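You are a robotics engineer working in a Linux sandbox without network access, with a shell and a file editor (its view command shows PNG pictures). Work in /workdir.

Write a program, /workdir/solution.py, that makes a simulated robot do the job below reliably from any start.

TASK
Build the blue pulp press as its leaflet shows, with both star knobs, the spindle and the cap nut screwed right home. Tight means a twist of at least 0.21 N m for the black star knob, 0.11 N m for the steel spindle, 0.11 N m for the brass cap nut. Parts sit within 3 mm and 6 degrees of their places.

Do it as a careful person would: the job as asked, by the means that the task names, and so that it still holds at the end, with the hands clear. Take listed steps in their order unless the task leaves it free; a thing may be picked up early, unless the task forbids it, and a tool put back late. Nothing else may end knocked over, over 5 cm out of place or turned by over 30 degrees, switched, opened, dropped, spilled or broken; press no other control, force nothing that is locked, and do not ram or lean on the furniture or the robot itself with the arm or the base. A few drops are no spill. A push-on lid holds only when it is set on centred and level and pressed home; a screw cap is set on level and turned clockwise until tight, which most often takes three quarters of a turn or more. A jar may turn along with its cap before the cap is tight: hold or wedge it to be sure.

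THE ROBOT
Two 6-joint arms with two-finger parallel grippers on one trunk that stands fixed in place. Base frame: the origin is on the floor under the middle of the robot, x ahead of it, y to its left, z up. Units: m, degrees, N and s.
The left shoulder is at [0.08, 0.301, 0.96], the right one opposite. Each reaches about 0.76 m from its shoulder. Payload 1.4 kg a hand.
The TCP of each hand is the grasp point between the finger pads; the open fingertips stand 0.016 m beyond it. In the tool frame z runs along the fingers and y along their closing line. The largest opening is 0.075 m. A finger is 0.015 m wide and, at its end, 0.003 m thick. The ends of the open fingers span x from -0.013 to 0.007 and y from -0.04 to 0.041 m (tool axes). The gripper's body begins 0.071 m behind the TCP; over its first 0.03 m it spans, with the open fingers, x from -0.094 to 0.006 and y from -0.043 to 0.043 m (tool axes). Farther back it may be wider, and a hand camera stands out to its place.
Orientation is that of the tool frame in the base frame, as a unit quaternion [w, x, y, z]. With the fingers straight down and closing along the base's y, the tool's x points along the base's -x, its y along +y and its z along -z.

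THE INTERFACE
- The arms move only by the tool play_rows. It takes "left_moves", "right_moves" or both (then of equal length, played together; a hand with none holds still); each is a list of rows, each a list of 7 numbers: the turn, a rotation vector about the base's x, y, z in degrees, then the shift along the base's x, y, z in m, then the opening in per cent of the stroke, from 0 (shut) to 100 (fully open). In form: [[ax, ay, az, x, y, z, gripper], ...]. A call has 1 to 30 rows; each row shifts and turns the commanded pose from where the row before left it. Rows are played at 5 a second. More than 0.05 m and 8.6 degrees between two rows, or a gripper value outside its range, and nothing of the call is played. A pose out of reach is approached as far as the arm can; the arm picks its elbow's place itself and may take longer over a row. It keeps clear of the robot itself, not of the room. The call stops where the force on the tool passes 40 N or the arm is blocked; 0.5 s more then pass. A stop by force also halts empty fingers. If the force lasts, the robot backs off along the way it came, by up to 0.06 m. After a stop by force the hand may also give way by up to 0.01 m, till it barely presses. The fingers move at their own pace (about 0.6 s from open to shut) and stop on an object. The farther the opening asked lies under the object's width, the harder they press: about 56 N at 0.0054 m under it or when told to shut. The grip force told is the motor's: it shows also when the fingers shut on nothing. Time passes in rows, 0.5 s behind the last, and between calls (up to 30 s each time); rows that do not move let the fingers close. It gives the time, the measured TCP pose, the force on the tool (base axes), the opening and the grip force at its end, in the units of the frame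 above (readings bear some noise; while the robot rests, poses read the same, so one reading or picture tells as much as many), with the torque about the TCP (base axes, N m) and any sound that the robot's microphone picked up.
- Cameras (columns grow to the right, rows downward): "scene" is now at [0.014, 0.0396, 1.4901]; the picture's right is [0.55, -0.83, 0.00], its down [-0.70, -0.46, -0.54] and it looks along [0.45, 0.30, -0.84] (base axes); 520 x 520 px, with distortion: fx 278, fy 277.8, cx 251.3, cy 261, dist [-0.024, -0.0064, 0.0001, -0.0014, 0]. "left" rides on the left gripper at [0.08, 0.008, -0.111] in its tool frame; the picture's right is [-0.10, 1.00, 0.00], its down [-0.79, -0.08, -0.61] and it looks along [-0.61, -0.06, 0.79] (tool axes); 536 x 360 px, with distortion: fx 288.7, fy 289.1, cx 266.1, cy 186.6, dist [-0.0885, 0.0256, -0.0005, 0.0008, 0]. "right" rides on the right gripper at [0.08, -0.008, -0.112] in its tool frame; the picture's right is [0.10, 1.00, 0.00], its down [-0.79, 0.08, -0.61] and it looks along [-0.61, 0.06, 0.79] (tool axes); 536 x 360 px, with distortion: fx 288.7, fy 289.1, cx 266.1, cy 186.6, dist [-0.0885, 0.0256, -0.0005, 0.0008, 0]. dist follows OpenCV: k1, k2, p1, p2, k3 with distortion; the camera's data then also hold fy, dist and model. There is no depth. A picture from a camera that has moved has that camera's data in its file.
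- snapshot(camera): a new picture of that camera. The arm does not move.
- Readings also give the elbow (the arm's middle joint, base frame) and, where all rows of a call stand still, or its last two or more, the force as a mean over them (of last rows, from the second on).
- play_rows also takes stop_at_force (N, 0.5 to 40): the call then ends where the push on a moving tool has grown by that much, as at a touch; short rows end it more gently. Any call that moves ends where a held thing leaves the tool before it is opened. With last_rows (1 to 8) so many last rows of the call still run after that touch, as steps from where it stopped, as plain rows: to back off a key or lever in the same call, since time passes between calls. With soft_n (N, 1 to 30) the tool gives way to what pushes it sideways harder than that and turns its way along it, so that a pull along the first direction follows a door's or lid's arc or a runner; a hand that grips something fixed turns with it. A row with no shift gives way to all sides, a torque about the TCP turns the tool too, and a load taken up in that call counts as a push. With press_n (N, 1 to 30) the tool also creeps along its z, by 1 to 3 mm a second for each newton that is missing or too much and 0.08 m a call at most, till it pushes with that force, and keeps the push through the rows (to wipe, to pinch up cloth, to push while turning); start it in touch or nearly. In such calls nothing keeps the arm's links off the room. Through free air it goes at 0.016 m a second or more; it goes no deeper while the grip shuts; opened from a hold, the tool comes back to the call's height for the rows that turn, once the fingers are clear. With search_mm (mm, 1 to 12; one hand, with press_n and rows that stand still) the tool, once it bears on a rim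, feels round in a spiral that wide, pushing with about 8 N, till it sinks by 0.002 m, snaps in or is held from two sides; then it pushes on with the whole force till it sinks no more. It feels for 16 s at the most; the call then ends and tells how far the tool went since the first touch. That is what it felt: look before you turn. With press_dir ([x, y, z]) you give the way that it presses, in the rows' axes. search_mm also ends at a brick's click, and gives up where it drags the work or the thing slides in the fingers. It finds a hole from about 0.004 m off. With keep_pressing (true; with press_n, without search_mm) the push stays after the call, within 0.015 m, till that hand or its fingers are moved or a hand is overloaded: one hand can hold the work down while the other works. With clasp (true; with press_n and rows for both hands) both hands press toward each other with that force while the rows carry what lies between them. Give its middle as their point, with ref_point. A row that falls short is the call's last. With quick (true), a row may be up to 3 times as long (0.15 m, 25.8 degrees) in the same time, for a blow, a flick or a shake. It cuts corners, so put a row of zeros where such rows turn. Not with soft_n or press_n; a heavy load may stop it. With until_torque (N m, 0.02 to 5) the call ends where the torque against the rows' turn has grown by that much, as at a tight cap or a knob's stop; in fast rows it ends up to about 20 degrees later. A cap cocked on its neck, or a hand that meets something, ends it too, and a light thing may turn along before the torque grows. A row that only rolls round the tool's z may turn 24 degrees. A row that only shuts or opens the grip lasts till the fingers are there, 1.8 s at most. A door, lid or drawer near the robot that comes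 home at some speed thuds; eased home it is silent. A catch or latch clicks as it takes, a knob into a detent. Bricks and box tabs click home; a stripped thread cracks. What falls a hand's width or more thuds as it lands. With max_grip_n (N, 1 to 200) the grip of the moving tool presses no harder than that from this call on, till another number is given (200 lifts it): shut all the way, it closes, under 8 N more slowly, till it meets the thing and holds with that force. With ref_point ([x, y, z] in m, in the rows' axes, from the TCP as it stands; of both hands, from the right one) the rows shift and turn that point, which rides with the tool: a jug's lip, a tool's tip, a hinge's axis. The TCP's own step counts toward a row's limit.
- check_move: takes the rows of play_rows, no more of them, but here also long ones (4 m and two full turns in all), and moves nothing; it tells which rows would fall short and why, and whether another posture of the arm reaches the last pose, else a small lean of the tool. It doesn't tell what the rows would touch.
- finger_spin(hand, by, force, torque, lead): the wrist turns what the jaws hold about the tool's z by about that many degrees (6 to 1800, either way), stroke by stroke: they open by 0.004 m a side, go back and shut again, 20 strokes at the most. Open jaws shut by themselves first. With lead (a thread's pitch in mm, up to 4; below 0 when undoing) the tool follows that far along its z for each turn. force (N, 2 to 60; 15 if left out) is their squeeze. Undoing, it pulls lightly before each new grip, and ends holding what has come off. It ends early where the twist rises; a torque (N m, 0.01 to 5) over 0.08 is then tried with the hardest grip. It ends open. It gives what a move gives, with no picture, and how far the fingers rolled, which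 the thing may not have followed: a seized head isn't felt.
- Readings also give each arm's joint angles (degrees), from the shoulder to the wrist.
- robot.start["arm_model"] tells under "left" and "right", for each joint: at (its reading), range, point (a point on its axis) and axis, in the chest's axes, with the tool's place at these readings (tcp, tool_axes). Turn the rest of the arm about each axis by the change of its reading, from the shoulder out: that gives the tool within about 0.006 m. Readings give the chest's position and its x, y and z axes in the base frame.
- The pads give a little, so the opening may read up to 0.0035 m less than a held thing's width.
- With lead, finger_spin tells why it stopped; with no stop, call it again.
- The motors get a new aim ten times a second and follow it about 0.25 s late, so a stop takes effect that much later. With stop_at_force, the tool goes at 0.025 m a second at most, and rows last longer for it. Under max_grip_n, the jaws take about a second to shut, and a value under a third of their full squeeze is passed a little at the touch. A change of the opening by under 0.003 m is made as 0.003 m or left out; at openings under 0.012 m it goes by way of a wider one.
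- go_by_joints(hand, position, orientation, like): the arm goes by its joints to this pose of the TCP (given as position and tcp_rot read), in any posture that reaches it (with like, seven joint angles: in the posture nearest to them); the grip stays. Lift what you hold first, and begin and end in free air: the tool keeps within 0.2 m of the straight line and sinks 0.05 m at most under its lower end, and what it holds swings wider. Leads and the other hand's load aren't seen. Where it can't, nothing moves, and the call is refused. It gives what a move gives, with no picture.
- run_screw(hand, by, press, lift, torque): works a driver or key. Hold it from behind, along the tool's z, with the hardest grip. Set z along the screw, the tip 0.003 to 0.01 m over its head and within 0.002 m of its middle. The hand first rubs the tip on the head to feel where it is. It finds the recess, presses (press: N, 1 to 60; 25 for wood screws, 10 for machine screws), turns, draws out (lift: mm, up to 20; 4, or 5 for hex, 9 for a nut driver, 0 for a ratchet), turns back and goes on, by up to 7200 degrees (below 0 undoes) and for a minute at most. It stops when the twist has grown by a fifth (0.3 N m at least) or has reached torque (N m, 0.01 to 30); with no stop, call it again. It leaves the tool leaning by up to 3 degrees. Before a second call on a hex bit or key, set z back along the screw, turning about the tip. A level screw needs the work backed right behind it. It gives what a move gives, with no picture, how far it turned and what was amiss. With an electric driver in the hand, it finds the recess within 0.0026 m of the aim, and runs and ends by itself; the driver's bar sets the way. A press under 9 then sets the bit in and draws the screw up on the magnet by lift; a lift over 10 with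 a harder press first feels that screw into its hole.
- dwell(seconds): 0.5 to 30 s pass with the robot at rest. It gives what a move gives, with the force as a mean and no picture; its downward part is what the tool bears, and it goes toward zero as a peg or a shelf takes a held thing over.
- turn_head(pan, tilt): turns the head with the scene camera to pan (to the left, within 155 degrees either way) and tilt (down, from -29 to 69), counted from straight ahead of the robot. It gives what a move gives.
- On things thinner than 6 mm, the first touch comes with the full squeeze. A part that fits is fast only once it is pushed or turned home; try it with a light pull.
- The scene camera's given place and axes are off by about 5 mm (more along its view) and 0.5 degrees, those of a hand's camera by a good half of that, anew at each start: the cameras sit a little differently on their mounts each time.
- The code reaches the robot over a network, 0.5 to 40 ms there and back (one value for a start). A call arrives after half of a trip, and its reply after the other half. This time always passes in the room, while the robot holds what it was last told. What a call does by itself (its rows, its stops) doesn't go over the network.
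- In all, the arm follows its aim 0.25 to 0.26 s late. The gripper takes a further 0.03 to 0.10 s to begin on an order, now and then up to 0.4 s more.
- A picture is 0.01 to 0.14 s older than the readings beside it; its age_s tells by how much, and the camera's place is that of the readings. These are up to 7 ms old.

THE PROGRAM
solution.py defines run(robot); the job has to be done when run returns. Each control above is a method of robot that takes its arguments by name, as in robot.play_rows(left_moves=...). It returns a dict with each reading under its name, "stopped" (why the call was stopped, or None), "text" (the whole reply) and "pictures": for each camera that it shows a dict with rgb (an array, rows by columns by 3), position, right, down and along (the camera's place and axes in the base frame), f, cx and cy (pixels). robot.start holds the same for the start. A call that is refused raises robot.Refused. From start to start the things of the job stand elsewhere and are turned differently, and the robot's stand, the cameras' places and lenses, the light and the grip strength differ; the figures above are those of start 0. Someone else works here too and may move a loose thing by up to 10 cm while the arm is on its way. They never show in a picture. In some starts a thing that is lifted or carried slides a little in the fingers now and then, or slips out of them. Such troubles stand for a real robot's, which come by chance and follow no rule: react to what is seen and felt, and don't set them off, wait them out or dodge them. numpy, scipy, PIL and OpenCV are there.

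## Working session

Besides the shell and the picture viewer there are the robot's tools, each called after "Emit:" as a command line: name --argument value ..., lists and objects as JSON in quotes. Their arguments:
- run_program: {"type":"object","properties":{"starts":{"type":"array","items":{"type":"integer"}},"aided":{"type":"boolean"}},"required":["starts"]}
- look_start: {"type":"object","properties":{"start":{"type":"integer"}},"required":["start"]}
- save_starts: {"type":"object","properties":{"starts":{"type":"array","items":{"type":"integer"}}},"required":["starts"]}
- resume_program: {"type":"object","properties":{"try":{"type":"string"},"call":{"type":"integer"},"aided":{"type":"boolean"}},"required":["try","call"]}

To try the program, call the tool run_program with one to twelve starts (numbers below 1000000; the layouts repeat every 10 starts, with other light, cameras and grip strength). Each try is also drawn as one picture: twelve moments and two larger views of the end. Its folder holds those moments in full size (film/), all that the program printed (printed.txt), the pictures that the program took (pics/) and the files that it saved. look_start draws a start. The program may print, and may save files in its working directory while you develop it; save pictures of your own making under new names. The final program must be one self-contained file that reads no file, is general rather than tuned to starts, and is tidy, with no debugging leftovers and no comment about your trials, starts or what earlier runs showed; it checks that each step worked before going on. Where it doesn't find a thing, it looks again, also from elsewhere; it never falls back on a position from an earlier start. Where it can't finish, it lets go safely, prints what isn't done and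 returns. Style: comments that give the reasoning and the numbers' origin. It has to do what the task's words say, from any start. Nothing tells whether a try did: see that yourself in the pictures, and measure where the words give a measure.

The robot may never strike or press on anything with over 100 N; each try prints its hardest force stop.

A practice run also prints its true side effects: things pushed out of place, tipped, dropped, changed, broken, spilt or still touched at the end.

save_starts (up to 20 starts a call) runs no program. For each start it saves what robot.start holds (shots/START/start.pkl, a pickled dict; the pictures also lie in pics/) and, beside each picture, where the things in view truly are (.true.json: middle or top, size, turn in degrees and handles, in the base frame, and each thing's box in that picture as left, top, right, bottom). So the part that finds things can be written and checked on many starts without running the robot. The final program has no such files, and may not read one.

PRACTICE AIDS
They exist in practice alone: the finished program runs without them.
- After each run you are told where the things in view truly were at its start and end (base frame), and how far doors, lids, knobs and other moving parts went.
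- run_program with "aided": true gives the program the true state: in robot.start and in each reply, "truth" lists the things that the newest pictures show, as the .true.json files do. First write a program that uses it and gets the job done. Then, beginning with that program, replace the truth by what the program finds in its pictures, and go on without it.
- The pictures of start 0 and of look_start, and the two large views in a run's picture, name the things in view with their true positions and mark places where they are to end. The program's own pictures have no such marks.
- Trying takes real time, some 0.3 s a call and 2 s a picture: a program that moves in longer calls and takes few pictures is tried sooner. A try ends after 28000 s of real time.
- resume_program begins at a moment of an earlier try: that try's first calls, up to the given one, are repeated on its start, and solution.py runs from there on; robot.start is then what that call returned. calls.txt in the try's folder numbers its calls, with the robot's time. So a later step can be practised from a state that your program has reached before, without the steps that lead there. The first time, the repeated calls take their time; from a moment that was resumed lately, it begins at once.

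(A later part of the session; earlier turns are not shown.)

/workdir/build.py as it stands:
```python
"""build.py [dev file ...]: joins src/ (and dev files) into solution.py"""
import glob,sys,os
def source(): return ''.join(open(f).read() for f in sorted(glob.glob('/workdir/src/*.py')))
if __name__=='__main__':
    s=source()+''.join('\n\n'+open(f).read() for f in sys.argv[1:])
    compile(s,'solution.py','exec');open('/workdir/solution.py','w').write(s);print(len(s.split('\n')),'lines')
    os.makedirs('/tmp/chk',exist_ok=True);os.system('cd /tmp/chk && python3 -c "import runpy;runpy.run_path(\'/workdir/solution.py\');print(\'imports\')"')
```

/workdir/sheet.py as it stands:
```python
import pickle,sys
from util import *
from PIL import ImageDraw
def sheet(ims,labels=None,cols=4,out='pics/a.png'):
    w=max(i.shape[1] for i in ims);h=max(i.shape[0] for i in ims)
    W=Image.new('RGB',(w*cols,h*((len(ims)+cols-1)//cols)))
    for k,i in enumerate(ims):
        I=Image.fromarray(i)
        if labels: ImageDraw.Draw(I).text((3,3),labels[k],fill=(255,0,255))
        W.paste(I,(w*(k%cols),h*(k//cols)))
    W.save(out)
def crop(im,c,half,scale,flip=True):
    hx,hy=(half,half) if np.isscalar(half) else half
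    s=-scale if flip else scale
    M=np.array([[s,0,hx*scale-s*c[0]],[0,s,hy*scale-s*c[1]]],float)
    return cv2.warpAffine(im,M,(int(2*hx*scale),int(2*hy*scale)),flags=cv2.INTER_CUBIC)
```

```bash
cd /workdir && cat src/80_handling.py
```

```text
# ------------------------------------------------------------------- taking and setting down

FAIR = np.array([2.5, 2.5, 3, 1.2 * MM, 1.2 * MM, 3 * MM])      # near enough for open fingers
WOBBLE = spread((1.5, 1.5, 3), (1.5, 1.5, 2))   # of a part that has been let go on the press
SPUN = dict(knob=10, dish=3, yoke=1)    # degrees by which a part's turn may be misjudged


def height(thing, seat):
    return carried(inverse(seat.T), thing.T[:3, 3])[2]


def near_seat(thing, seat):
    return norm(gap(thing.T, seat.T)[3:5]) < 0.02


def spin_of(thing, T):
    """Degrees by which a thing is turned about its axis from the pose T."""
    return bearing((inverse(T) @ thing.T)[:3, 0])


def upright(thing, seat, rise):
    """The pose so high over a seat in which a part is turned as it is now."""
    return seat.T @ shift(z=rise) @ turn("z", spin_of(thing, seat.T))


def slack(part):
    """How well a part is lined up before it goes in. The yoke's eyes are 75 mm from its
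    middle, so that 0.4 degrees of turn use up half of their play."""
    twist = {0: 8, 1: 2, 2: 0.4}[part.turns]
    return np.array([2, 2, twist, 0.45 * part.play * MM, 0.45 * part.play * MM, 2.5 * MM])


class Handling(Planner):

    def press(self):
        return [t for t in self.things if self.base in t.chain()]

    def find_spin(self, views, thing):
        if thing.name in SPUN:
            hunt(views, [thing], self.things, thing,
                 twist_grid((turning(thing.T[:3, 2], SPUN[thing.name] / 2), 7)))

    def eye_on(self, arm, thing, reach):
        """Finds, in a new picture, where a thing and its neighbours are from the hand."""
        view, lying = self.look(arm), thing.name == "spindle" and not thing.parent
        near = [t for t in self.things if norm(t.T[:3, 3] - thing.T[:3, 3]) < 0.2 + t.shape.radius
                and (t.parent or t.name not in ("leaflet", "spindle"))]
        hunt([view], near if lying else self.press() if thing.parent else [thing], self.things, arm.hand,
             twist_grid(*[(sliding(axis, 1.5), reach) for axis in view.camera.T[:3, :2].T]))
        freedom = {t: spread((0, 0, 1), (2, 2, 0)) for t in near if t not in self.press()}
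        freedom[arm.hand] = spread(0.4, 3)
        freedom[thing] = spread((0, 0, 5), (0.15, 0.15, 2) if thing.parent else (3, 3, 0))
        self.find_spin([view], thing)
        found = fit([view], near, self.things, freedom, (6, 6, 4, 4, 3, 2, 2))[0]
        arm.believe()
        others = [t for t in self.things if t is not thing]
        shown = view.shows(carried(thing.T, thing.shape.skin), others).mean()
        if lying:
            merit, seen = self.match_spindle([view], spot_under(thing, self.table), 4 + 2 * reach, thing.T[:3, 2])
            self.note("lying", view, [seen], merit, shown, gap(thing.T, seen.T))
            there = merit > 4 and seen.T[:3, 2] @ thing.T[:3, 2] > 0.9
            if there and shown > 0.4:
                thing.T = seen.T @ turn("z", spin_of(thing, seen.T))    # its roll doesn't show
        else:
            self.note("eye", view, [t for t in near if t is not thing] + [thing], found[thing], shown)
            there = found[thing] > (0.25 if thing.parent else 0.3)
        # Of a part that is largely hidden, one picture proves nothing.
        if not there and shown > (0.7 if lying else 0.3):
            raise Lost(thing, f"the {thing.name} is not where it was")

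    def surround(self, arm, thing, grasp, spin, spare):
        """Brings the open fingers down round a thing, along the plane of their pads."""
        tool = lambda rise: raised(thing.T @ grasp.tool(spin), rise)
        clear = max(top(thing) - carried(tool(0), PINCH)[2] + 0.018, 0.02)   # tips over its top
        self.park(self.other(arm))
        arm.asked = grasp.gape(spare)
        rises = np.arange(clear + 0.03, 0.019, -0.01)
        hovers = arm.joints(np.array([tool(rise) for rise in rises]))
        room = self.clearance(arm, hovers, finger_balls(arm.asked), [thing]) / MM
        margin = np.minimum(np.minimum(arm.leeway(hovers), room / 2), 3)
        highest = np.minimum.accumulate(margin[::-1])[::-1].round().argmax()
        clear = min(clear, rises[highest])
        self.travel(arm, hovers[highest])
        self.eye_on(arm, thing, 6)
        arm.move(arm.line(tool(clear)), 0.5)
        self.eye_on(arm, thing, 2)
        arm.trim(tool(clear), FAIR * [1, 1, 1, 1.5, 1.5, 2], PINCH, 5)
        arm.move(arm.line(tool(2 * MM)), 0.25)
        if arm.trim(tool(0.5 * MM), np.r_[FAIR[:5], 1.2 * MM], PINCH, 6) > 4:
            raise Mishap(f"the fingers don't get round the {thing.name}")

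    def rake(self, thing, arm, hook, end):
        """Draws a part nearer with the shut fingertips. They may be aimed up to 6 mm under the
        table, so as to slide on it for sure; at full stretch the soft arm makes 1 N of that."""
        tool = lambda T, rise: shift(*thing.T[:3, 3] + rise * UP) @ T
        clear, tip = top(thing) - self.table + 0.016, TIP[:3, 3]
        pull = ((end - hook) @ TIP)[:3, 3] * [1, 1, 0]
        self.park(self.other(arm))
        self.draw_back()
        arm.grip(0)
        arm.play([], 3)
        self.travel(arm, arm.joints(tool(hook, clear)))
        for reach in (6, 2):
            self.eye_on(arm, thing, reach)
            arm.trim(tool(hook, clear), FAIR, tip, 5)
        arm.move(arm.line(tool(hook, 0.014)), 0.2)
        arm.trim(tool(hook, 0.014), FAIR, tip, 4)
        arm.sink(carried(arm.hand.T, tip)[2] - carried(tool(hook, 0), tip)[2], tip)
        self.note("hooked", gap(arm.hand.T @ TIP, tool(hook, 0) @ TIP))
        stroke = nudged(tool(hook, 0) @ TIP, np.outer(np.linspace(0.1, 1, 10), gap(hook @ TIP, end @ TIP)))
        arm.move(arm.joints(stroke @ inverse(TIP)), 0.2, free=False)
        self.note("raked", gap(arm.hand.T @ TIP, tool(end, 0) @ TIP))
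        arm.move(arm.line(shift(*-3 * MM * unit(pull)) @ arm.hand.T), 0.2, free=False)
        thing.T = shift(*pull) @ thing.T
        arm.rise(clear + 0.02)
        self.find_again(thing)

    def take(self, thing, carry):
        arm, grasp = carry.arm, carry.grasp
        rise, spare = headroom(thing, thing.parent)
        self.surround(arm, thing, grasp, carry.spin, spare)
        arm.grip(0, PARTS[thing.name].squeeze)
        self.note("grip", gap(thing.T @ grasp.tool(carry.spin), arm.hand.T), arm.opening)
        if abs(arm.opening - (grasp.width - MM)) > 4 * MM:
            raise Lost(thing, f"the fingers missed the {thing.name}")
        thing.attach(arm.hand)
        arm.held, arm.gripped = thing, arm.opening
        # The pads have centred it and set it square to themselves.
        planned, y = inverse(grasp.tool(carry.spin)), np.array([0, 1, 0])
        pivot = shift(*carried(inverse(planned), PINCH))
        off, axis = gap(planned @ pivot, thing.local @ pivot), planned[:3, 2] * (1 - y)
        off = np.r_[off[:3] * y + (off[:3] @ axis) * axis, off[3:] * (1 - y)]
        thing.local = nudged(planned @ pivot, off) @ inverse(pivot)
        arm.rise(rise, 0.4)
        self.check_hold(arm)

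    def slip(self, arm, mm, degrees):
        """The freedom of a part between the pads: it may slide along them and swing about
        the closing line."""
        thing, (x, y, z) = arm.held, arm.hand.T[:3, :3].T
        pinch = carried(arm.hand.T, PINCH) - thing.T[:3, 3]
        return np.array([sliding(x, mm), sliding(z, mm), turning(y, degrees, pinch),
                         sliding(y, 1 if thing.name == "knob" else 0.4), turning(x, 0.3, pinch),
                         turning(z, 0.3, pinch),
                         turning(thing.T[:3, 2], SPUN.get(thing.name, 0))]).T

    def check_hold(self, arm):
        """Measures how the part lies in the fingers; it may have slid or turned there. The
        farther a fit strays from what was known, the more edges it has to gain."""
        thing, view = arm.held, self.look(arm)
        if arm.opening < arm.gripped / 2:
            raise Mishap(f"the {thing.name} has slipped out")
        A, known, fits = self.slip(arm, 1, 1.5).T, thing.local, []
        for reach, handicap in ((0, 0), (3, 0.03), (9, 0.12)):
            thing.local = known
            if reach and thing.name in SPUN:
                hunt([view], [thing], [thing], thing, twist_grid(
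                    (A[6] / 2, {"yoke": 30}.get(thing.name, 7)), (2 * A[0], 2)))
            if reach:
                hunt([view], [thing], [thing], thing, twist_grid(*[(a, reach) for a in A[:3]]))
            found = fit([view], [thing], [thing], {thing: self.slip(arm, 1.5, 2)}, (6, 4, 4, 3, 2, 2))[0]
            fits.append((found[thing] - handicap, thing.local))
        found, thing.local = max(fits, key=lambda option: option[0])
        self.note("hold", view, thing, [f for f, _ in fits], gap(known, thing.local))
        if found < 0.23:
            raise Mishap(f"the {thing.name} is not seen in the hand")

    def post_watcher(self, arm, point):
        """A hand's camera looks along its fingers and can't tell depth; so the other hand
        watches from the side, and from a new place each time. Returns the arms with a view."""
        watcher, thing = self.other(arm), arm.held
        watcher.asked = WIDEST
        Q, cameras = self.vantages(watcher, point, 0.15, 0.36, 30000)
        eyes, own = cameras[:, :3, 3], carried(arm.hand.T, arm.mount[:3, 3]) - point
        skin = carried(thing.T, thing.shape.skin)
        P = np.r_[skin[::1 + len(skin) // 20], point + Tube.ring(0.02, 0)[0][::6]]
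        hands, balls = self.in_the_way(watcher)
        known = [t for t in self.things if t is not thing] + [hands[1 + self.arms.index(arm)]]
        merit = self.share_in_view(watcher, cameras, P) ** 2 / norm(eyes - point)
        merit *= 0.1 + np.abs(np.sin(np.radians(bearing(eyes - point) - bearing(own))))
        merit *= np.minimum(norm(eyes - carried(watcher.hand.T, watcher.mount[:3, 3])), 0.12)
        best = np.argsort(-merit)[:60]
        merit = [merit[k] * in_sight(P, eyes[k], known, balls).mean() ** 2 for k in best]
        for k in best[np.argsort(merit)[::-1][:3]]:
            if self.travel(watcher, Q[k], insist=False):
                return [arm, watcher]
        return [arm]

    def sight_press(self, arms, thing, freedom, reach):
        """Fits the hands and one part against the press, in new pictures. Returns the shares
        of the edges found of the press and of that part."""
        views = [self.look(arm) for arm in arms]
        press = [t for t in self.press() if t is not thing]
        for view in views if reach else ():
            hunt([view], press, self.things, view.camera.parent, twist_grid(
                *[(sliding(axis, 1.2), reach) for axis in view.camera.T[:3, :2].T]))
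        free = {arm.hand: spread(0.4, 3) if reach else spread(0.2, 1.5) for arm in arms}
        free.update({t: spread((0, 0, 0.3), (0.3, 0.3, 0.3)) for t in press if t is not self.base})
        free[thing] = freedom
        found, in_view, _ = fit(views, press + [thing], self.things, free, (6, 6, 4, 4, 3, 3, 2, 2))
        if thing is arms[0].held and len(arms) > 1:
            # Along the holder's line of sight the fit may have caught on the wrong edges.
            first, hand = {frame: frame.local for frame in free}, arms[0].hand
            depth = unit((thing.T[:3, 3] - views[0].eye) * [1, 1, 0])
            hunt(views[1:], [thing], self.things, hand, twist_grid(
                (sliding(depth, 0.6), 12), (sliding(UP, 0.8), 4), (turning(hand.T[:3, 1], 1), 3)))
            second = fit(views, press + [thing], self.things, free, (4, 4, 3, 3, 2, 2))
            if second[0][thing] > found[thing]:
                found, in_view, _ = second
            else:
                for frame, local in first.items():
                    frame.local = local
        for arm in arms:
            arm.believe()
        of_press = np.average([found[t] for t in press], weights=[in_view[t] for t in press])
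        self.note("sight", views, press + [thing], (of_press, found[thing]))
        return of_press, found[thing]

    def sight_hold(self, arms, reach=0):
        thing = arms[0].held
        of_press, of_part = self.sight_press(arms, thing, self.slip(arms[0], 1.5, 2), reach)
        if of_press < 0.35:
            raise Lost(self.base, "the press is not where it was")
        if of_part < 0.35:
            self.check_hold(arms[0])

    def placing(self, carry, place):
        """The tool's pose that has the held part so high over a place, as it now lies in the
        fingers."""
        thing, turns = carry.arm.held, PARTS[carry.arm.held.name].turns
        turned = bearing((carry.grasp.tool(carry.spin_there) @ thing.local)[:3, 0])
        turned -= wrapped(turned, 360 / turns) if turns else 0
        return lambda rise: shift(z=rise) @ place.T @ turn("z", turned) @ inverse(thing.local)

    def set_down(self, carry):
        """Puts the held part on the table, aiming 5 mm under it to be sure of the touch."""
        arm, tool = carry.arm, self.placing(carry, Frame(carry.stop))
        self.travel(arm, arm.joints(tool(0.04)))
        arm.move(arm.line(tool(0.008)), 0.3)
        arm.trim(tool(0.008), FAIR * [1, 1, 3, 3, 3, 1], PINCH, 4)
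        arm.sink(0.013, PINCH)
        thing = self.release(arm, None, 0.04)
        thing.T = carry.stop @ turn("z", spin_of(thing, carry.stop))

    def enter(self, arm, tool, seat):
        """Lines the held part up over its place and lowers it till its host guides it.
        Returns the arms that have a view of it."""
        thing = arm.held
        part, hover = PARTS[thing.name], 4 * MM
        entry, free = part.entry * MM, (part.entry - part.thread) * MM
        plunge, enough = min(free + MM, 7 * MM), min(free - 1.5 * MM, 3.5 * MM)

        def poised():
            q = arm.joints(shift(*aside) @ tool(entry))
            return arm.pose(arm.sunk(q, -hover, thing.local[:3, 3]))

        # Should the pictures mislead, later tries are made farther, nearer and to the sides.
        for tried, (far, left) in enumerate([(0, 0), (0, 0), (1, 0), (0, 0), (-1, 0), (0, 1),
                                             (0, -1), (2, 0), (-2, 0)]):
            if tried % 2 == 0:
                self.check_hold(arm)
            if tried in (0, 3):
                arms = self.post_watcher(arm, carried(seat.T, [0, 0, entry]))
                self.sight_hold(arms, 6)
            heading = turn("z", bearing(arm.hand.T[:3, 2]))
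            aside = carried(heading, [far, left, 0]) * part.play * MM
            for _ in range(3):
                if norm(gap(arm.hand.T, poised())[3:]) > 4 * MM:
                    arm.move([arm.joints(poised())], 0.15)
                arm.trim(poised(), slack(part), thing.local[:3, 3])
                self.sight_hold(arms)
                miss = gap(thing.T, poised() @ thing.local)
                self.note("miss", miss)
                if np.abs(miss / slack(part)).max() < 1.4:
                    break
            over = height(thing, seat) - entry
            arm.sink(over + plunge, thing.local[:3, 3])
            self.note("depth", entry - height(thing, seat), gap(thing.T, seat.T))
            if MM < entry - height(thing, seat) < enough:
                # It is past the rim, but the shoulder's arc has it rubbing on one side.
                arm.move(arm.line(shift(*aside) @ tool(entry - plunge - MM)), 0.1, free=False)
                self.note("depth", entry - height(thing, seat), gap(thing.T, seat.T))
            depth = entry - height(thing, seat)
            if depth > enough:
                return arms
            arm.move([arm.sunk(arm.q, -hover - depth - 2 * MM, thing.local[:3, 3])], 0.15, free=False)
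        raise Mishap(f"the {thing.name} won't go in")

    def insert(self, carry, seat):
        arm, thing = carry.arm, carry.arm.held
        part, tool = PARTS[thing.name], self.placing(carry, seat)
        entry, rest = part.entry * MM, part.thread * MM
        self.travel(arm, arm.joints(tool(entry + 0.03)))
        arm.move(arm.line(tool(entry + 0.014)), 0.3)
        arms = self.enter(arm, tool, seat)
        if height(thing, seat) > rest + 4 * MM:
            arm.move(arm.line(tool(rest + 2 * MM)), 0.2, free=False)
        # Its guide leaves it some play, and the plays of a stack add up: so centre it.
        centred = tool(height(thing, seat))
        arm.trim(centred, FAIR * [1, 1, 1, 0.7, 0.7, 1], thing.local[:3, 3], 4)
        arm.sink(max(height(thing, seat) - rest, 0) + 2 * MM, thing.local[:3, 3])
        self.note("seat", gap(thing.T, seat.T))
        self.release(arm, self.base, np.clip(entry + 0.03, 0.04, 0.07))
        self.check_seat(arms, thing, seat, rest)

    def sits(self, thing, seat, rise):
        """Whether a part is in its seat, or as much over it as its thread may hold it up. At
        first only three quarters of the task's 3 mm and 6 degrees will do."""
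        off, turns = gap(seat.T, thing.T)[3:] / MM, PARTS[thing.name].turns
        twist = wrapped(spin_of(thing, seat.T), 360 / turns) if turns else 0
        aloft = off[2] - np.clip(off[2], 0, (rise / MM + 3) * (rise > 0))
        worst = max(norm(off[:2]) / 3, abs(aloft) / 2.7, lean(thing.T) / 5.4, abs(twist) / 6)
        return worst < min(0.75 + 0.1 * self.setbacks, 1)

    def check_seat(self, arms, thing, seat, rise):
        """Makes sure that a part is where it was put, `rise` over its seat."""
        thing.T = upright(thing, seat, rise)
        found = self.sight_press(arms, thing, WOBBLE, 2)[1]
        self.note("set", thing.name, gap(seat.T @ shift(z=rise), thing.T)[3:] * 1e3, lean(thing.T), spin_of(thing, seat.T), found)
        if found < 0.36:
            raise Lost(thing, f"the {thing.name} is not seen in its place")
        if not self.sits(thing, seat, rise):
            raise Mishap(f"the {thing.name} sits askew")
        self.settle(thing, seat, rise)

    def settle(self, thing, seat, rise):
        """A part that rests in its seat is level; the pictures only tell where it is in its play."""
        aside = gap(seat.T, thing.T)[3:5]
        thing.T = shift(*aside) @ upright(thing, seat, height(thing, seat) if rise else 0)

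    def find_at_seat(self, thing, seat):
        """A part that was lost over its seat may well have slid down its guide. If so, about
        half of its edges or more show there; if not, a third at the most."""
        part, point, fits = PARTS[thing.name], seat.T[:3, 3], []
        rises = [*np.arange(part.thread, -1, -2.5) * MM, np.clip(height(thing, seat), 0, part.entry * MM)]
        poses = [upright(thing, seat, rise) for rise in rises]
        thing.attach(self.base)
        thing.T = poses[0]
        with self.wary_of(thing):
            views = [self.glance(point, 0.07)]
            views.append(self.glance(point, 0.07, views))
        for T in poses:
            thing.T = T
            self.find_spin(views, thing)
            found, in_view, _ = fit(views, [thing], self.things, {thing: WOBBLE}, (4, 3, 2, 2))
            fits.append((found[thing] * (in_view[thing] > 15), thing.T))
        found, thing.T = max(fits, key=lambda option: option[0])
        self.note("at seat", views, [thing], [f for f, _ in fits], gap(seat.T, thing.T))
        return found > 0.42

    def release(self, arm, parent, rise):
        thing = arm.held
        arm.relax()
        arm.grip(arm.opening + 0.01)
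        arm.held = None
        thing.attach(parent)
        arm.rise(rise)
        return thing
```

```bash
cd /workdir && cat src/85_screwing.py src/90_run.py; cat dev/log.py dev/t_go.py dev/t_drop.py
```

```text
# ------------------------------------------------------------------------------ screwing
# The tilted hand swings round the part's axis, lets go, swings back and grips again.

LIGHT_GRIP, FIRM_GRIP = 15, 45      # N; the first slips at about 0.2 N m and so can't strip a thread
DOWNWARD = np.array([0, 0, 0, 0, 0, -2.0])      # N, to let a thread catch
WRIST_FRICTION = 0.2    # N m: the most that the twist reads while a part turns freely
WIND_UP = 0.045         # N m for each degree that the aim runs ahead of a part that is stuck


class Screwing(Handling):

    def screw(self, thing, seat):
        """Runs a part down in quick, light strokes. Within the pictures' error of its seat,
        or where it stops sinking, it is turned step by step with a firm grip till it's tight."""
        part = PARTS[thing.name]
        pitch, limit = part.pitch * MM, WRIST_FRICTION + 2 * part.tight
        arm, grasp, spins = self.plan_strokes(thing, seat)
        self.surround(arm, thing, grasp, spins[0] - spin_of(thing, seat.T), 0.014)

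        def path(spins, pitch=0):
            axis = pose(seat.T[:3, :3], thing.T[:3, 3])
            return arm.joints(axis @ shift(z=pitch * (spins - spins[0]) / 360) @ grasp.tool(spins))

        def spin():
            middle = spins.mean()
            return middle + bearing((inverse(seat.T) @ arm.hand.T @ inverse(grasp.tool(middle)))[:3, 0])

        bias, turned, unseen, seen = np.zeros(6), 0, 0, height(thing, seat)
        stalled = resisted = False
        while True:
            if turned > 360 * (part.thread / part.pitch + 4):
                raise Mishap(f"the {thing.name} turns and turns")
            to_go = 360 * (height(thing, seat) - 0.4 * MM) / pitch
            firm = stalled or to_go < 30
            arm.grip(0, FIRM_GRIP if firm else LIGHT_GRIP)
            if abs(arm.opening - part.width * MM) > 5 * MM:
                raise Mishap(f"the fingers missed the {thing.name}")
            start = aim = spin()
            try:
                if not firm:
                    end = max(spins[-1], start - to_go)
                    arm.move(path(np.linspace(start, end, len(spins)), pitch), 1.2, False, 2, DOWNWARD)
                while firm and aim > spins[-1] and (arm.twist < limit or aim == start):
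                    aim -= np.clip((limit + 0.05 - max(arm.twist, 0)) / WIND_UP, 2, 4 if resisted else 8)
                    arm.play(arm.aims_along(path(np.array([start, aim]), pitch)[1:], DOWNWARD), 2)
                    self.note("step", start - aim, start - spin(), arm.twist)
                # Tight is what a fresh grip turns no farther than the pads give.
                resisted = arm.twist > (limit if firm else WRIST_FRICTION)
                tight = firm and resisted and start - spin() < 20
            except Halted:
                resisted, tight = True, False       # the part has forced the fingers off it
            angle = start - spin()
            self.note("stroke", firm, resisted, angle, arm.twist, arm.opening, height(thing, seat))
            drop = min(pitch * angle / 360, max(height(thing, seat), 0))
            thing.T = thing.T @ shift(z=-drop) @ turn("z", -angle)
            turned, unseen = turned + max(angle, 30), unseen + max(angle, 30)
            if firm or resisted:
                arm.relax()
            arm.grip(grasp.gape(0.014))
            if not tight:
                Q = path(np.linspace(spin(), spins[0], len(spins)))
                arm.move(Q + np.outer(np.linspace(0, 1, len(Q)), bias), 1.2, False, 1)
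                bias += 0.5 * (Q[-1] - arm.q).clip(-1, 1)
            stalled = firm or resisted
            if resisted or unseen > 300:
                arm.play([], 2)
                thing.T = upright(thing, seat, height(thing, seat))
                self.eye_on(arm, thing, 1)
                self.note("high", gap(seat.T, thing.T))
                sunk, seen = seen - height(thing, seat), height(thing, seat)
                stalled = resisted or (seen < 2 * MM and sunk < 0.4 * pitch * unseen / 360)
                unseen = 0
            if tight:
                break
            ready = arm.pose(path(spins[:1])[0])
            if np.abs(gap(arm.hand.T, ready) / FAIR).max() > 2.2:
                arm.trim(ready, FAIR * [1, 1, 2, 1.6, 1.6, 0.6], PINCH, 4)
        arm.rise(top(thing) - carried(arm.hand.T, PINCH)[2] + 0.035)
        self.check_seat([arm], thing, seat, 0)


# ------------------------------------------------------------------------------- the job

class Job(Screwing):

    def __init__(self, robot):
        super().__init__(robot)
        self.placed, self.started, self.missing, self.carry = [], set(), [], None

    def order(self):
        """The parts and their seats, in the order of the leaflet."""
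        hosts = {"base": self.base}
        for name, part in PARTS.items():
            if self.lacking(name):
                raise Mishap(f"a {name} is nowhere to be seen")
            # Of two like parts, each goes to the rod on its own side.
            alike = sorted(self.named(name), key=lambda t: t.T[:3, 3] @ self.base.T[:3, 0])
            for thing, place in zip(alike, part.seats):
                yield thing, Frame(place, hosts[part.host])
                hosts[name] = thing

    def hemmed_in(self, steps):
        """The parts that no hand will get at with ease, once the press has grown to their turn."""
        places, found = {thing: thing.local for thing, _ in steps}, []
        for thing, seat in steps:
            found += [thing] * int(self.holds(thing, thing.T).max() < 0.12)
            thing.local = seat.T
        for thing, place in places.items():
            thing.local = place
        return found

    def build(self):
        steps = list(self.order())
        awkward = self.hemmed_in(steps)
        for thing, seat in steps:
            if thing in awkward:
                self.persevere(lambda: thing not in self.hemmed_in(steps) or self.fetch(thing, seat),
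                               thing, seat, 5)
        for thing, seat in steps:
            if not self.persevere(lambda: self.advance(thing, seat), thing, seat, 12):
                raise Mishap(f"the {thing.name} could not be fitted")
            self.placed.append(thing.name)

    def persevere(self, step, thing, seat, tries):
        """Repeats a step till it reports success, starting afresh after each mishap."""
        trouble, self.setbacks = None, 0
        for _ in range(tries):
            try:
                if trouble:
                    self.recover(thing, seat)
                    trouble = None
                if step():
                    return True
            except Mishap as mishap:
                trouble, self.setbacks = mishap, self.setbacks + 1
                print(f"{mishap}; trying again".capitalize())
                self.note("mishap", mishap)
                if isinstance(mishap, Lost):
                    self.miss(mishap.thing)
        if trouble:
            self.recover(thing, seat)
        return False

    def fetch(self, thing, seat):
        """Moves a part to a handier place before its turn. Tells whether that is all that
        can be done for it now."""
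        place, host = seat.local, PARTS[thing.name].host
        while host != "base":       # its hosts are not in their places yet
            place, host = PARTS[host].seats[0] @ place, PARTS[host].host
        self.carry = self.plan(thing, Frame(place, self.base), early=True)
        if self.carry:
            self.take(thing, self.carry)
            self.set_down(self.carry)
            return True
        stroke = self.plan_rake(thing)
        if stroke:
            self.rake(thing, *stroke)
        return not stroke

    def advance(self, thing, seat):
        """One carry, and the screwing if it was the last. Tells whether the part is home."""
        if thing not in self.started:
            self.carry = self.plan(thing, seat)
            if self.carry is None:
                stroke = not thing.parent and self.plan_rake(thing)
                if not stroke:
                    raise Lost(thing, f"no hand gets at the {thing.name}")
                self.rake(thing, *stroke)
                return False
            self.take(thing, self.carry)
            if self.carry.stop is not None:
                self.set_down(self.carry)
                return False
            self.insert(self.carry, seat)
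            self.started.add(thing)
        if PARTS[thing.name].thread:
            self.screw(thing, seat)
        return True

    def free_hand(self, arm, seat):
        """Gets a hand out of a tight spot, and notices if it has lost its part."""
        thing, rise = arm.held, 0.04
        if thing:
            arm.play([], 4)     # fingers that have lost their part take a moment to shut
        if thing and arm.opening < arm.gripped / 2:
            thing.attach(None)
            arm.held = None
            self.miss(thing)
        elif thing and near_seat(thing, seat):
            rise = max(PARTS[thing.name].entry * MM + 0.02 - height(thing, seat), 0.01)
        if not arm.held and arm.asked == 0:
            arm.grip(arm.opening + 0.012)
        if self.clearance(arm, arm.q[None], arm.riders())[0] < ROOMY - MM:
            arm.rise(rise)

    def miss(self, thing):
        if thing not in self.missing:
            self.missing.append(thing)

    def recover(self, part, seat):
        """Empties the hands, and looks for whatever is not where it was thought to be."""
        for arm in self.arms:
            self.free_hand(arm, seat)
        for arm in self.arms:
            if arm.held:
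                self.park(self.other(arm))
                try:
                    self.check_hold(arm)
                except Mishap:
                    self.miss(arm.held)
                aside = self.plan(arm.held, seat, self.carry)
                if aside is None:
                    raise Mishap(f"there is no room to put the {arm.held.name} down")
                self.set_down(aside)
        while self.missing:
            thing = self.missing[0]
            self.started.discard(thing)
            if not (thing is part and near_seat(thing, seat) and self.find_at_seat(thing, seat)):
                self.find_again(thing)
            elif self.sits(thing, seat, PARTS[thing.name].thread * MM):
                self.settle(thing, seat, PARTS[thing.name].thread * MM)
                self.started.add(thing)
            self.missing.pop(0)

    def finish(self):
        """Leaves the hands empty and clear, and says what isn't done."""
        for arm in self.arms:
            for _ in range(3):
                try:
                    self.let_go(arm)
                    self.draw_back()
                    self.park(arm)
                    break
                except Mishap as mishap:
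                    print(f"While clearing away: {mishap}")
        wanted = collections.Counter({name: len(part.seats) for name, part in PARTS.items()})
        undone = list((wanted - collections.Counter(self.placed)).elements())
        print("Not done: " + ", ".join(undone) if undone else "The press is built.")

    def let_go(self, arm):
        """Lowers what a hand still holds till something bears it, and opens the fingers."""
        while arm.held:
            before = arm.hand.T[2, 3]
            with contextlib.suppress(Halted):
                arm.move(arm.line(shift(z=-0.015) @ arm.hand.T), 0.2, free=False)
            if before - arm.hand.T[2, 3] < 0.008:
                self.release(arm, None, 0.05)
        if arm.asked == 0:
            arm.grip(arm.opening + 0.012)


def run(robot):
    job = Job(robot)
    try:
        job.survey()
        job.build()
    except Mishap as mishap:
        print(f"Gave up: {mishap}")
    finally:
        job.finish()
import pickle, time, traceback, re, resource
np.set_printoptions(suppress=True,precision=2,linewidth=170)
class Done(Exception):pass
LIMIT=[3600]
class Tap:
    def __init__(s,robot):
        s.r=robot;s.start=robot.start;s.Refused=robot.Refused;s.calls=[];s.truth={};s.last=robot.start;s.t0=time.time();s.note(robot.start)
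    def note(s,r):
        T=r.get('truth') or []
        s.now=T
        for t in T: s.truth[(t['name'],tuple(np.round(t['centre'],3)))]=t
    def __getattr__(s,n):
        if n.startswith('__'): raise AttributeError(n)
        f=getattr(s.r,n)
        def g(**k):
            if time.time()-s.t0>LIMIT[0]: LIMIT[0]+=200;raise Done('wall limit')
            r=f(**k);s.note(r)
            if 't' in r and 'left_position' in r:s.last=r
            s.calls.append((n,k,{a:b for a,b in r.items() if a not in('pictures',)}))
            odd=[l for l in r.get('text','').split('\n') if re.search('sound|heard|thud|crack|click',l)]
            if r.get('stopped') or odd or 'out of reach' in r.get('text',''): say('   !',n,r.get('stopped'),odd,r.get('sound'),[(r.get(a+'_moment'),r.get(a+'_ft_force')) for a in SIDES if a+'_moves' in k])
            return r
        return g
    def __reduce__(s): return (dict,())
MOVES=[]
_move=Arm.move
def move(self,corners,pace=1.0,free=True,*a,**k):
    q0=self.q.copy();r=_move(self,corners,pace,free,*a,**k)
    MOVES.append(dict(arm=self.name,q0=q0,goal=np.array(corners[-1]),q=self.q.copy(),aim=self.aim.copy(),read=self.reading.copy(),way=self.way.copy(),free=free,held=self.held and self.held.name,rest=k.get('rest',3),pace=pace));return r
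Arm.move=move
def _gs(s): return {k:v for k,v in s.__dict__.items() if k!='slope'}
def _ss(s,d): s.__dict__.update(d);s.slope=slopes(s.rgb)
View.__getstate__=_gs;View.__setstate__=_ss
class Pk(pickle.Pickler):
    def persistent_id(s,o):
        if isinstance(o,Shape):
            for k,v in SHAPES.items():
                if v is o:return 'S'+k
        if o is TRUNK:return 'T'
        if isinstance(o,Tap):return 'R'
    def reducer_override(s,o):
        if isinstance(o,type) and o.__name__ in globals() and globals()[o.__name__] is o and o.__module__==Shape.__module__: return (eval,("__import__('builtins').SOL['%s']"%o.__name__,))
        return NotImplemented
import builtins;builtins.SOL=globals()
def dump(o,f):
    with open(f,'wb') as h: Pk(h).dump(o)
LOGF=open('dev.txt','w')
def say(*a): print(*a,file=LOGF,flush=True)
import os
os.makedirs('my',exist_ok=True)
def overlay(v,subjects,things,sc=2,gamma=0.8):
    im=cv2.resize((255*(v.rgb/255.)**gamma).astype(np.uint8),None,fx=sc,fy=sc,interpolation=cv2.INTER_CUBIC)
    for t in subjects:
        P,uv,n,sh=v.edges(t,things)
        if not len(P):continue
        d,w=v.match(uv,n,2)
        for p,ok in zip(uv,(abs(d)<1)&(w>0.1)):
            x,y=((p+.5)*sc-.5).round().astype(int);im[y:y+2,x:x+2]=(0,255,0) if ok else (255,0,0)
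    return im
NOTE=[0]
def fmt(x):
    if isinstance(x,np.ndarray) and x.shape==(6,): return str((x*[1,1,1,1e3,1e3,1e3]).round(1))
    if isinstance(x,(float,np.floating)): return '%.4f'%x if abs(x)<.1 else '%.2f'%x
    if isinstance(x,(tuple,list)): return ' '.join(map(fmt,x))
    return str(x)
def note(s,kind,*a):
    if a and (isinstance(a[0],View) or isinstance(a[0],list) and isinstance(a[0][0],View)):
        V=a[0] if isinstance(a[0],list) else [a[0]];S=a[1] if isinstance(a[1],list) else [a[1]];NOTE[0]+=1
        for i,v in enumerate(V): cv2.imwrite('my/%03d_%d.jpg'%(NOTE[0],i),overlay(v,S,s.things)[:,:,::-1])
        dump(dict(kind=kind,views=V,subjects=S,things=s.things,truth=s.robot.now,arms=s.arms),'my/%03d.pkl'%NOTE[0])
        a=('#%d'%NOTE[0],)+a[2:]
        if S[-1].parent in [x.hand for x in s.arms] and S[-1].name in PARTS: a+=('inhand',(carried(S[-1].local,[0,0,PARTS[S[-1].name].pinch*MM])*1e3).round(1),np.degrees(np.arctan2(-S[-1].local[0,2],-S[-1].local[2,2])).round(1))
    say('[%d]'%(len(s.robot.calls)+s.robot.base),kind,fmt(a))
Room.note=note
Tap.base=0
_trim=Arm.trim
def trim(s,goal,slack,point=np.zeros(3),*aa,**k):
    o=[];p=s.play
    def play(*a,**k):
        p(*a,**k);o.append((gap(s.hand.T@shift(*point),goal@shift(*point))[3:]*1e3).round(1).tolist())
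    o.append((gap(s.hand.T@shift(*point),goal@shift(*point))[3:]*1e3).round(1).tolist())
    s.play=play
    try: r=_trim(s,goal,slack,point,*aa,**k)
    finally: del s.play
    say('   trim',str(o[:-1]).replace(' ','').replace('],[',' '),'rot',gap(s.hand.T,goal)[:3].round(1));return r
Arm.trim=trim
def checkpoint(s,tag):
    n=len(s.robot.calls)+s.robot.base;dump(s,'my/at%d.pkl'%n);say('== checkpoint',tag,n,'t',s.robot.last['t'],'wall',round(time.time()-s.robot.t0),'cpu',round(time.process_time()),'MB',resource.getrusage(0).ru_maxrss//1000)
class Up(pickle.Unpickler):
    def persistent_load(s,k): return SHAPES[k[1:]] if k[0]=='S' else TRUNK if k=='T' else s.R
def restore(R,f):
    u=Up(open(f,'rb'));u.R=R;R.base=int(f.split('/at')[1][:-4]);return u.load()
def truth_of(s,name):
    return [(t['centre'],t.get('yaw'),t.get('tilt')) for t in s.robot.now if t['name'].endswith(name)]
START=int(os.getcwd().split('start')[-1].split('/')[0]) if 'start' in os.getcwd() else -1
say('start',START,os.getcwd())
def true_pose(s,name):
    """truth of the newest pictures, in the program's frame"""
    T=list(s.robot.truth.values());b=[t for t in T if t['name'].endswith('base')][-1];t=[t for t in T if t['name'].endswith(name)][-1]
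    TB=shift(*b['centre'][:2],.74)@turn('z',b['yaw']+0.)@at(y=29.5);c=np.array(t['centre'])
    P=shift(*c)@turn('z',t.get('yaw',0)+0.)@turn('y',-t['tilt'])@at(z=-43)
    return s.base.T@inverse(TB)@P
_advance=Job.advance
def advance(s,thing,seat):
    r=_advance(s,thing,seat)
    if r: say('   truth',truth_of(s,thing.name));checkpoint(s,thing.name)
    if r and thing.name==STRESS.get(START): STRESS.pop(START);stress(s,thing,seat,np.arange(2,40,2.5))
    return r
Job.advance=advance
def stress(s,thing,seat,levels):
    arm,grasp,spins=s.plan_strokes(thing,seat)
    s.surround(arm,thing,grasp,spins[0]-bearing((inverse(seat.T)@thing.T)[:3,0]),0.014)
    axis=pose(seat.T[:3,:3],thing.T[:3,3]);arm.grip(0,56);T0=arm.hand.T;k=arm.name
    try:
      for a in levels:
        q=arm.joints(axis@grasp.tool(spins[0]-a));arm.play(arm.aims_along([q]),3);r=s.robot.last
        say('   stress',a,'turned',round(-bearing((arm.hand.T@inverse(T0))[:3,0]),1),'M',r[k+'_moment'],'F',r[k+'_ft_force'],'w',arm.opening)
    except Halted:pass
    arm.relax();arm.grip(grasp.gape(.014));s.eye_on(arm,thing,1);say('   truth',truth_of(s,thing.name),truth_of(s,'base'));arm.rise(.045)
_screw=Screwing.screw
def screw(s,thing,seat):
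    say('   truth before',truth_of(s,thing.name));_screw(s,thing,seat)
Screwing.screw=screw
_check=Handling.check_seat
def check_seat(s,arms,thing,seat,rise):
    try:_check(s,arms,thing,seat,rise)
    except Mishap as e:
        say('   truth',truth_of(s,thing.name));raise
Handling.check_seat=check_seat
_order=Job.order
Job.order=lambda s:[x for x in _order(s) if x[0].name not in SKIP.get(START,())]
_eye=Handling.eye_on
def eye_on(s,arm,thing,reach):
    r=_eye(s,arm,thing,reach)
    if thing.parent or thing.name=='spindle': say('   true',truth_of(s,thing.name))
    return r
Handling.eye_on=eye_on
_again=Survey.find_again
def find_again(s,thing):
    try:_again(s,thing)
    finally:say('   truth',truth_of(s,thing.name),'believed',carried(thing.T,thing.shape.centre).round(3).tolist())
Survey.find_again=find_again
def run(robot):
    R=Tap(robot);s=None
    try:
        s=Job(R);V=s.survey()
        dump(dict(s=s,V=V,truth=list(R.truth.values()),moves=MOVES),'log.pkl');checkpoint(s,'survey')
        say([(t.name,t.T[:3,3].round(3).tolist()) for t in s.things])
        s.build()
    except Done as e:say('done',e)
    except Exception: say(traceback.format_exc())
    try: s.finish()
    except Exception: say(traceback.format_exc())
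    dump(dict(moves=MOVES,calls=R.calls),'calls.pkl')
DROP={};SEATLOSS={}
def let_fall(s,arm):
    arm.grip(arm.opening+.02);arm.play([],3);arm.rise(.05);arm.grip(0);arm.play([],3)
    raise Halted('forced drop')
_take=Handling.take
def take(s,thing,carry):
    _take(s,thing,carry);todo=DROP.get(START,{})
    if thing.name in todo:
        rot,high=todo.pop(thing.name);arm=carry.arm;c=carried(thing.T,thing.shape.centre);best=None
        P=s.bench;room=np.min([apart(t,P+5*MM*UP) for t in s.things if t is not thing],0)
        P=P[room>min(.06,room.max()-.015)];P=P[s.dice.integers(len(P),size=4000)]
        a=s.dice.uniform(0,1,4000)*s.dice.choice([-1,1],4000)*rot
        T=shift(P[:,0],P[:,1],s.table+high)@turn('z',s.dice.uniform(0,360,4000))@nudged(shift(*-c+arm.hand.T[:3,3])@pose(arm.hand.T[:3,:3],np.zeros(3)),np.zeros(6))
        R=nudged(np.eye(4),np.c_[np.outer(a,arm.hand.T[:3,1]),np.zeros((4000,3))])
        T=shift(P[:,0],P[:,1],s.table+high)@turn('z',s.dice.uniform(0,360,4000))@R@shift(*-c)@arm.hand.T
        Q=arm.joints(T);ok=arm.leeway(Q)>8;Q,a=Q[ok],a[ok];ok=s.clearance(arm,Q,arm.riders())>.02;Q,a=Q[ok],a[ok]
        for k in np.argsort(-abs(a))[:6]:
            if s.travel(arm,Q[k],insist=False):say('FORCED DROP',thing.name,a[k],thing.T[:3,3]);break
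        let_fall(s,arm)
Handling.take=take
_enter=Handling.enter
def enter(s,arm,tool,seat):
    r=_enter(s,arm,tool,seat);todo=SEATLOSS.get(START,[])
    if arm.held.name in todo:
        todo.remove(arm.held.name);say('FORCED LOSS',arm.held.name);arm.grip(arm.opening+.008);arm.play([],3);arm.rise(.06);arm.grip(0);arm.play([],3)
        raise Halted('forced loss')
    return r
Handling.enter=enter
_persevere=Job.persevere
def persevere(s,step,thing,seat,tries):
    try:r=_persevere(s,step,thing,seat,min(tries,8))
    except Mishap as e:r=False;say('   recover failed',e)
    if not r and tries>5:
        say('SKIPPED',thing.name);s.missing=[]
        for a in s.arms:s.let_go(a)
        if thing.name in('dish','yoke','spindle','basket'):return False
    return True
Job.persevere=persevere
```

```bash
cd /workdir && grep -n "strokes\|mishap\|   !" runs/025_start68/dev.txt | head -40; cat q3.py; cat mock.py | head -120
```

```text
146:   ! play_rows None ['heard: thud'] None [([-0.02, -0.03, -0.08], [-4.3, -2.3, -0.8])]
147:[386] mishap forced drop
216:[542] mishap the yoke is not where it was
245:   ! play_rows stopped in row 9 (right hand): the held thing left the tool; the commanded pose is now the measured one [] None [([-0.03, 0.05, -0.01], [0.6, -0.3, -0.1])]
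246:[611] mishap the right arm stopped in row 9 (right hand): the held thing left the tool; the commanded pose is now the measured one
276:[696] mishap forced loss
279:[707] strokes knob 0.48 1 70 157.50 97.50
286:[722] mishap the fingers don't get round the knob
288:[723] strokes knob 0.47 1 45 165.00 97.50
380:[909] strokes knob 0.49 1 30 150.00 97.50
475:[1100] strokes spindle 0.61 1 60 352.50 127.50
600:[1357] strokes nut 0.52 1 55 202.50 120.00
from off import *
run,nid,ai,lo,hi=sys.argv[1],*map(int,sys.argv[2:6])
D=load(f'runs/{run}/calls.pkl');C=D['calls']
N=load(f'runs/{run}/my/%03d.pkl'%nid);arm=N['arms'][ai];a=arm.name
names=['up']*3+['fore%d'%i for i in range(8)]+['pitch%d'%i for i in range(3)]+['hand%d'%i for i in range(28)]+['fing']*200
for i in range(lo-1,hi):
    n,k,r=C[i]
    if a+'_position' not in r or n=='snapshot':continue
    arm.read(r);P,R=arm.balls(arm.q,finger_balls(arm.opening));o=[]
    for t in N['things']:
        d=apart(t,P)-R;j=d.argmin()
        if d[j]<.02:o.append((t.name,names[j],round(d[j]*1e3,1),(carried(inverse(t.T),P[j])*1e3).round().tolist()))
    print(i+1,len(k.get(a+'_moves',[])),arm.q.round(1),o,r[a+'_ft_force'])
"""mock.py layout...: runs the job on a kinematic stand-in (no pictures, no contacts)"""
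from off import *
import solution as S, traceback
LAY=pickle.load(open('/workdir/lays.pkl','rb'))
class Stop(Exception):pass
class Mock:
    class Refused(Exception):pass
    def __init__(s,n):
        s.start=pickle.load(open(f'/workdir/shots/{n}/start.pkl','rb'));s.r=dict(s.start,stopped=None);s.t=0;s.calls=0;s.pics=0
        s.cmd={};s.q={};s.width=0
        for k,side in SIDES.items():
            w,x,y,z=s.start[k+'_tcp_rot'];s.cmd[k]=pose(Rotation.from_quat([x,y,z,w]).as_matrix(),s.start[k+'_position']);s.q[k]=joints_for(side,s.cmd[k])
    def snapshot(s,camera): s.pics+=1;return s.start
    def go_by_joints(s,hand,position,orientation,like=None):
        w,x,y,z=orientation;s.cmd[hand]=pose(Rotation.from_quat([x,y,z,w]).as_matrix(),position);s.calls+=1;return dict(s.r)
    def play_rows(s,**k):
        s.calls+=1;s.r=dict(s.r,stopped=None)
        for nm,side in SIDES.items():
            rows=k.get(nm+'_moves') or []
            assert len(rows)<=30
            for row in rows:
                row=np.array(row);assert norm(row[:3])<=8.6 and norm(row[3:6])<=.05 and 0<=row[6]<=100
                s.cmd[nm]=nudged(s.cmd[nm],row[:6]);a=joints_for(side,s.cmd[nm])
                f=np.array([.45,.3+2.4*norm((s.cmd[nm][:3,3]-shoulder(side))[:2]),1,.8,.85,.8]);s.q[nm]=np.clip(s.q[nm],a-f,a+f);s.t+=.2
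            if rows:
                s.t+=.5;T=tool_pose(side,s.q[nm]);x,y,z,w=Rotation.from_matrix(T[:3,:3]).as_quat()
                s.r[nm+'_tcp_rot']=[w,x,y,z];s.r[nm+'_position']=T[:3,3];s.r[nm+'_grip_width']=max(row[6]*.00075,s.width)if row[6]==0 else row[6]*.00075
                s.r[nm+'_moment']=[0,0,.7 if len(rows)==3 and row[6]==0 else 0]
        return s.r
def fake_fit(views,subjects,things,freedom,*a): return {t:1 for t in subjects},{t:100 for t in subjects},{}
S.fit=fake_fit;S.hunt=lambda *a:None;S.slopes=lambda r:None
S.Survey.match_spindle=lambda s,*a:(9,s.named('spindle')[0]);S.Survey.find_again=lambda s,t:print('AGAIN',t.name,end=' | ')
S.print=lambda *a:None
class J(Job):
    def note(s,kind,*a):
        if kind in os.environ.get('K','plan,staging,strokes,mishap').split(','): print(kind[:3],*[round(x,2) if isinstance(x,float) else x for x in a if not isinstance(x,(View,Thing))],end=' | ')
    def recover(s,thing,seat):
        if s.setbacks>1:raise Mishap('x') if s.setbacks<0 else Stop()
        Job.recover(s,thing,seat)
    def surround(s,arm,thing,grasp,*a): s.robot.width=grasp.width-.001;return Job.surround(s,arm,thing,grasp,*a)
    def advance(s,thing,seat):
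        if thing.name in os.environ.get('N',thing.name).split(','):
            try:return Job.advance(s,thing,seat)
            except (Mishap,Stop) as e:
                print('FAIL',thing.name,e)
                for a in s.arms:a.held=None
        thing.attach(s.base);thing.T=seat.T;return True
    def rake(s,thing,arm,a,b): print('RAKE',thing.name,arm.joints(shift(*thing.T[:3,3])@a).round(),((a@TIP)[:3,3]*1e3).round(),(((b-a)@TIP)[:3,3]*1e3).round(),end=' | ');Job.rake(s,thing,arm,a,b)
def job(n):
    R=Mock(n);s=J(R);s.base=Thing('base',SHAPES['base'],LAY[n]['base']);s.things=[s.base]+[Thing(a,SHAPES[a],T) for a,T in LAY[n]['things']];s.table=s.base.T[2,3]
    for a in s.arms:
        T=shift(*shoulder(a.side));a.stand=a.usual_stand=nudged(T,np.array([0,-1.1,0,0,0,0]))@inverse(T);a.renew();s.park(a)
    s.stake_out();return s
if __name__=='__main__':
  for n in map(int,sys.argv[1:]):
    s=job(n);t0=time.time();print('layout',n)
    try:s.build();s.finish()
    except Exception:traceback.print_exc()
    print('  t',round(s.robot.t),'calls',s.robot.calls,'pics',s.robot.pics,'cpu',round(time.time()-t0))
```

```bash
cd /workdir && cat off.py; cat q2.py; grep -n "mishap\|   !\|plan\|staging" runs/025_start65/dev.txt | head -80
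```

```text
"""offline helpers: from off import *"""
import sys,types,pickle,json,glob,time,os
import build
_m=types.ModuleType('solution');sys.modules['solution']=_m
open('/tmp/joined.py','w').write(build.source())
exec(compile(build.source(),'/tmp/joined.py','exec'),_m.__dict__)
globals().update({k:v for k,v in _m.__dict__.items() if not k.startswith('__')})
from sheet import sheet,crop
np.set_printoptions(suppress=True,precision=2,linewidth=170)
class Still:
    def __init__(s,n): s.start=pickle.load(open(f'/workdir/shots/{n}/start.pkl','rb'))
    def snapshot(s,camera): return s.start
def true_things(T):
    out=[]
    for t in T:
        n=t['name'].split()[-1]
        if n not in SHAPES: continue
        c=np.array(t['centre']);Y=turn('z',t.get('yaw',0)+0.)
        if n=='spindle' and t.get('tilt',0)>30: P=shift(*c)@Y@turn('y',-t['tilt'])@at(z=-43)
        else:
            z=t['foot_top_z'][0] if 'foot_top_z' in t else c[2]-SHAPES[n].centre[2]
            P=shift(c[0],c[1],z)@Y@at(y={'base':29.5,'dish':14}.get(n,0))
        out.append(Thing(n,SHAPES[n],P))
    return out
def shot_truth(n):
    th={}
    for c in ['scene','left','right']:
        for t in json.load(open(f'/workdir/shots/{n}/pics/000_{c}.true.json'))['things']: th[(t['name'],tuple(t['centre']))]=t
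    return list(th.values())
def overlay(v,subjects,things,sc=2,gamma=0.75,box=None):
    im=cv2.resize((255*(v.rgb/255.)**gamma).astype(np.uint8),None,fx=sc,fy=sc,interpolation=cv2.INTER_CUBIC)
    for t in subjects:
        P,uv,n,sh=v.edges(t,things)
        if not len(P):continue
        d,w=v.match(uv,n,2)
        for p,ok in zip(uv,(abs(d)<1)&(w>0.1)):
            x,y=((p+.5)*sc-.5).round().astype(int);im[y:y+1+(sc>2),x:x+1+(sc>2)]=(0,255,0) if ok else (255,0,0)
    if box is not None:
        c=((v.project(box[0])+.5)*sc).astype(int);h=int(box[1]*sc);im=cv2.getRectSubPix(im,(2*h,2*h),(float(c[0]),float(c[1])))
    return im
import builtins;builtins.SOL=_m.__dict__
def _ss(s,d): s.__dict__.update(d);s.slope=slopes(s.rgb)
View.__setstate__=_ss
class Up(pickle.Unpickler):
    def persistent_load(s,k): return SHAPES[k[1:]] if k[0]=='S' else TRUNK if k=='T' else None
def load(f): return Up(open(f,'rb')).load()
from off import *
import glob,re
for f in sorted(glob.glob('runs/%s_start*/calls.pkl'%sys.argv[1])):
    C=load(f)['calls']
    for i,(n,k,r) in enumerate(C):
        t=[l for l in r.get('text','').split('\n') if 'reach' in l or 'leant' in l or 'short' in l]
        if t or r.get('stopped'):
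            a='left' if 'left_moves' in k or k.get('hand')=='left' else 'right'
            print(f[5:16],i+1,a,len(k.get(a+'_moves',[])),r[a+'_joint angles'],r.get('stopped'),[x[:230] for x in t])
19:[73] plan cup 0.99 0 35 112.50 90.00 True
38:[108] plan dish 0.66 1 45 52.50 52.50 True
57:[156] plan disc 0.50 1 15 120.00 97.50 True
83:[222] plan basket 0.88 0 40 52.50 82.50 True
105:[269] plan ram 0.98 0 35 105.00 30.00 True
113:[295] mishap forced drop
117:[307] plan ram 0.50 0 70 90.00 45.00 True
136:[353] plan pillar 0.86 1 45 127.50 127.50 True
155:[395] plan pillar 0.99 1 35 60.00 112.50 True
177:[439] plan yoke 0.86 1 35 165.00 165.00 True
196:[480] plan knob 0.88 1 45 22.50 157.50 True
301:[694] plan knob 0.96 1 30 0.0000 150.00 True
352:   ! play_rows None [] None [([-0.02, 0.06, 0.0], [0.7, -0.2, -0.2])]
353:[821] mishap the right arm was hindered
412:[893] staging 0.0000 0.47 0.78
413:[893] plan spindle 0.78 1 185 150.00 157.50 False
423:[919] plan spindle 0.78 0 55 352.50 67.50 True
429:[934] mishap the left arm was hindered
430:[936] mishap the left arm was hindered
431:[938] plan spindle 0.60 0 70 352.50 82.50 True
436:[947] mishap the left arm was hindered
437:[949] plan spindle 0.48 0 60 345.00 30.00 True
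516:[1111] plan wheel 0.97 1 40 30.00 195.00 True
541:[1162] plan nut 0.86 1 35 22.50 195.00 True
```

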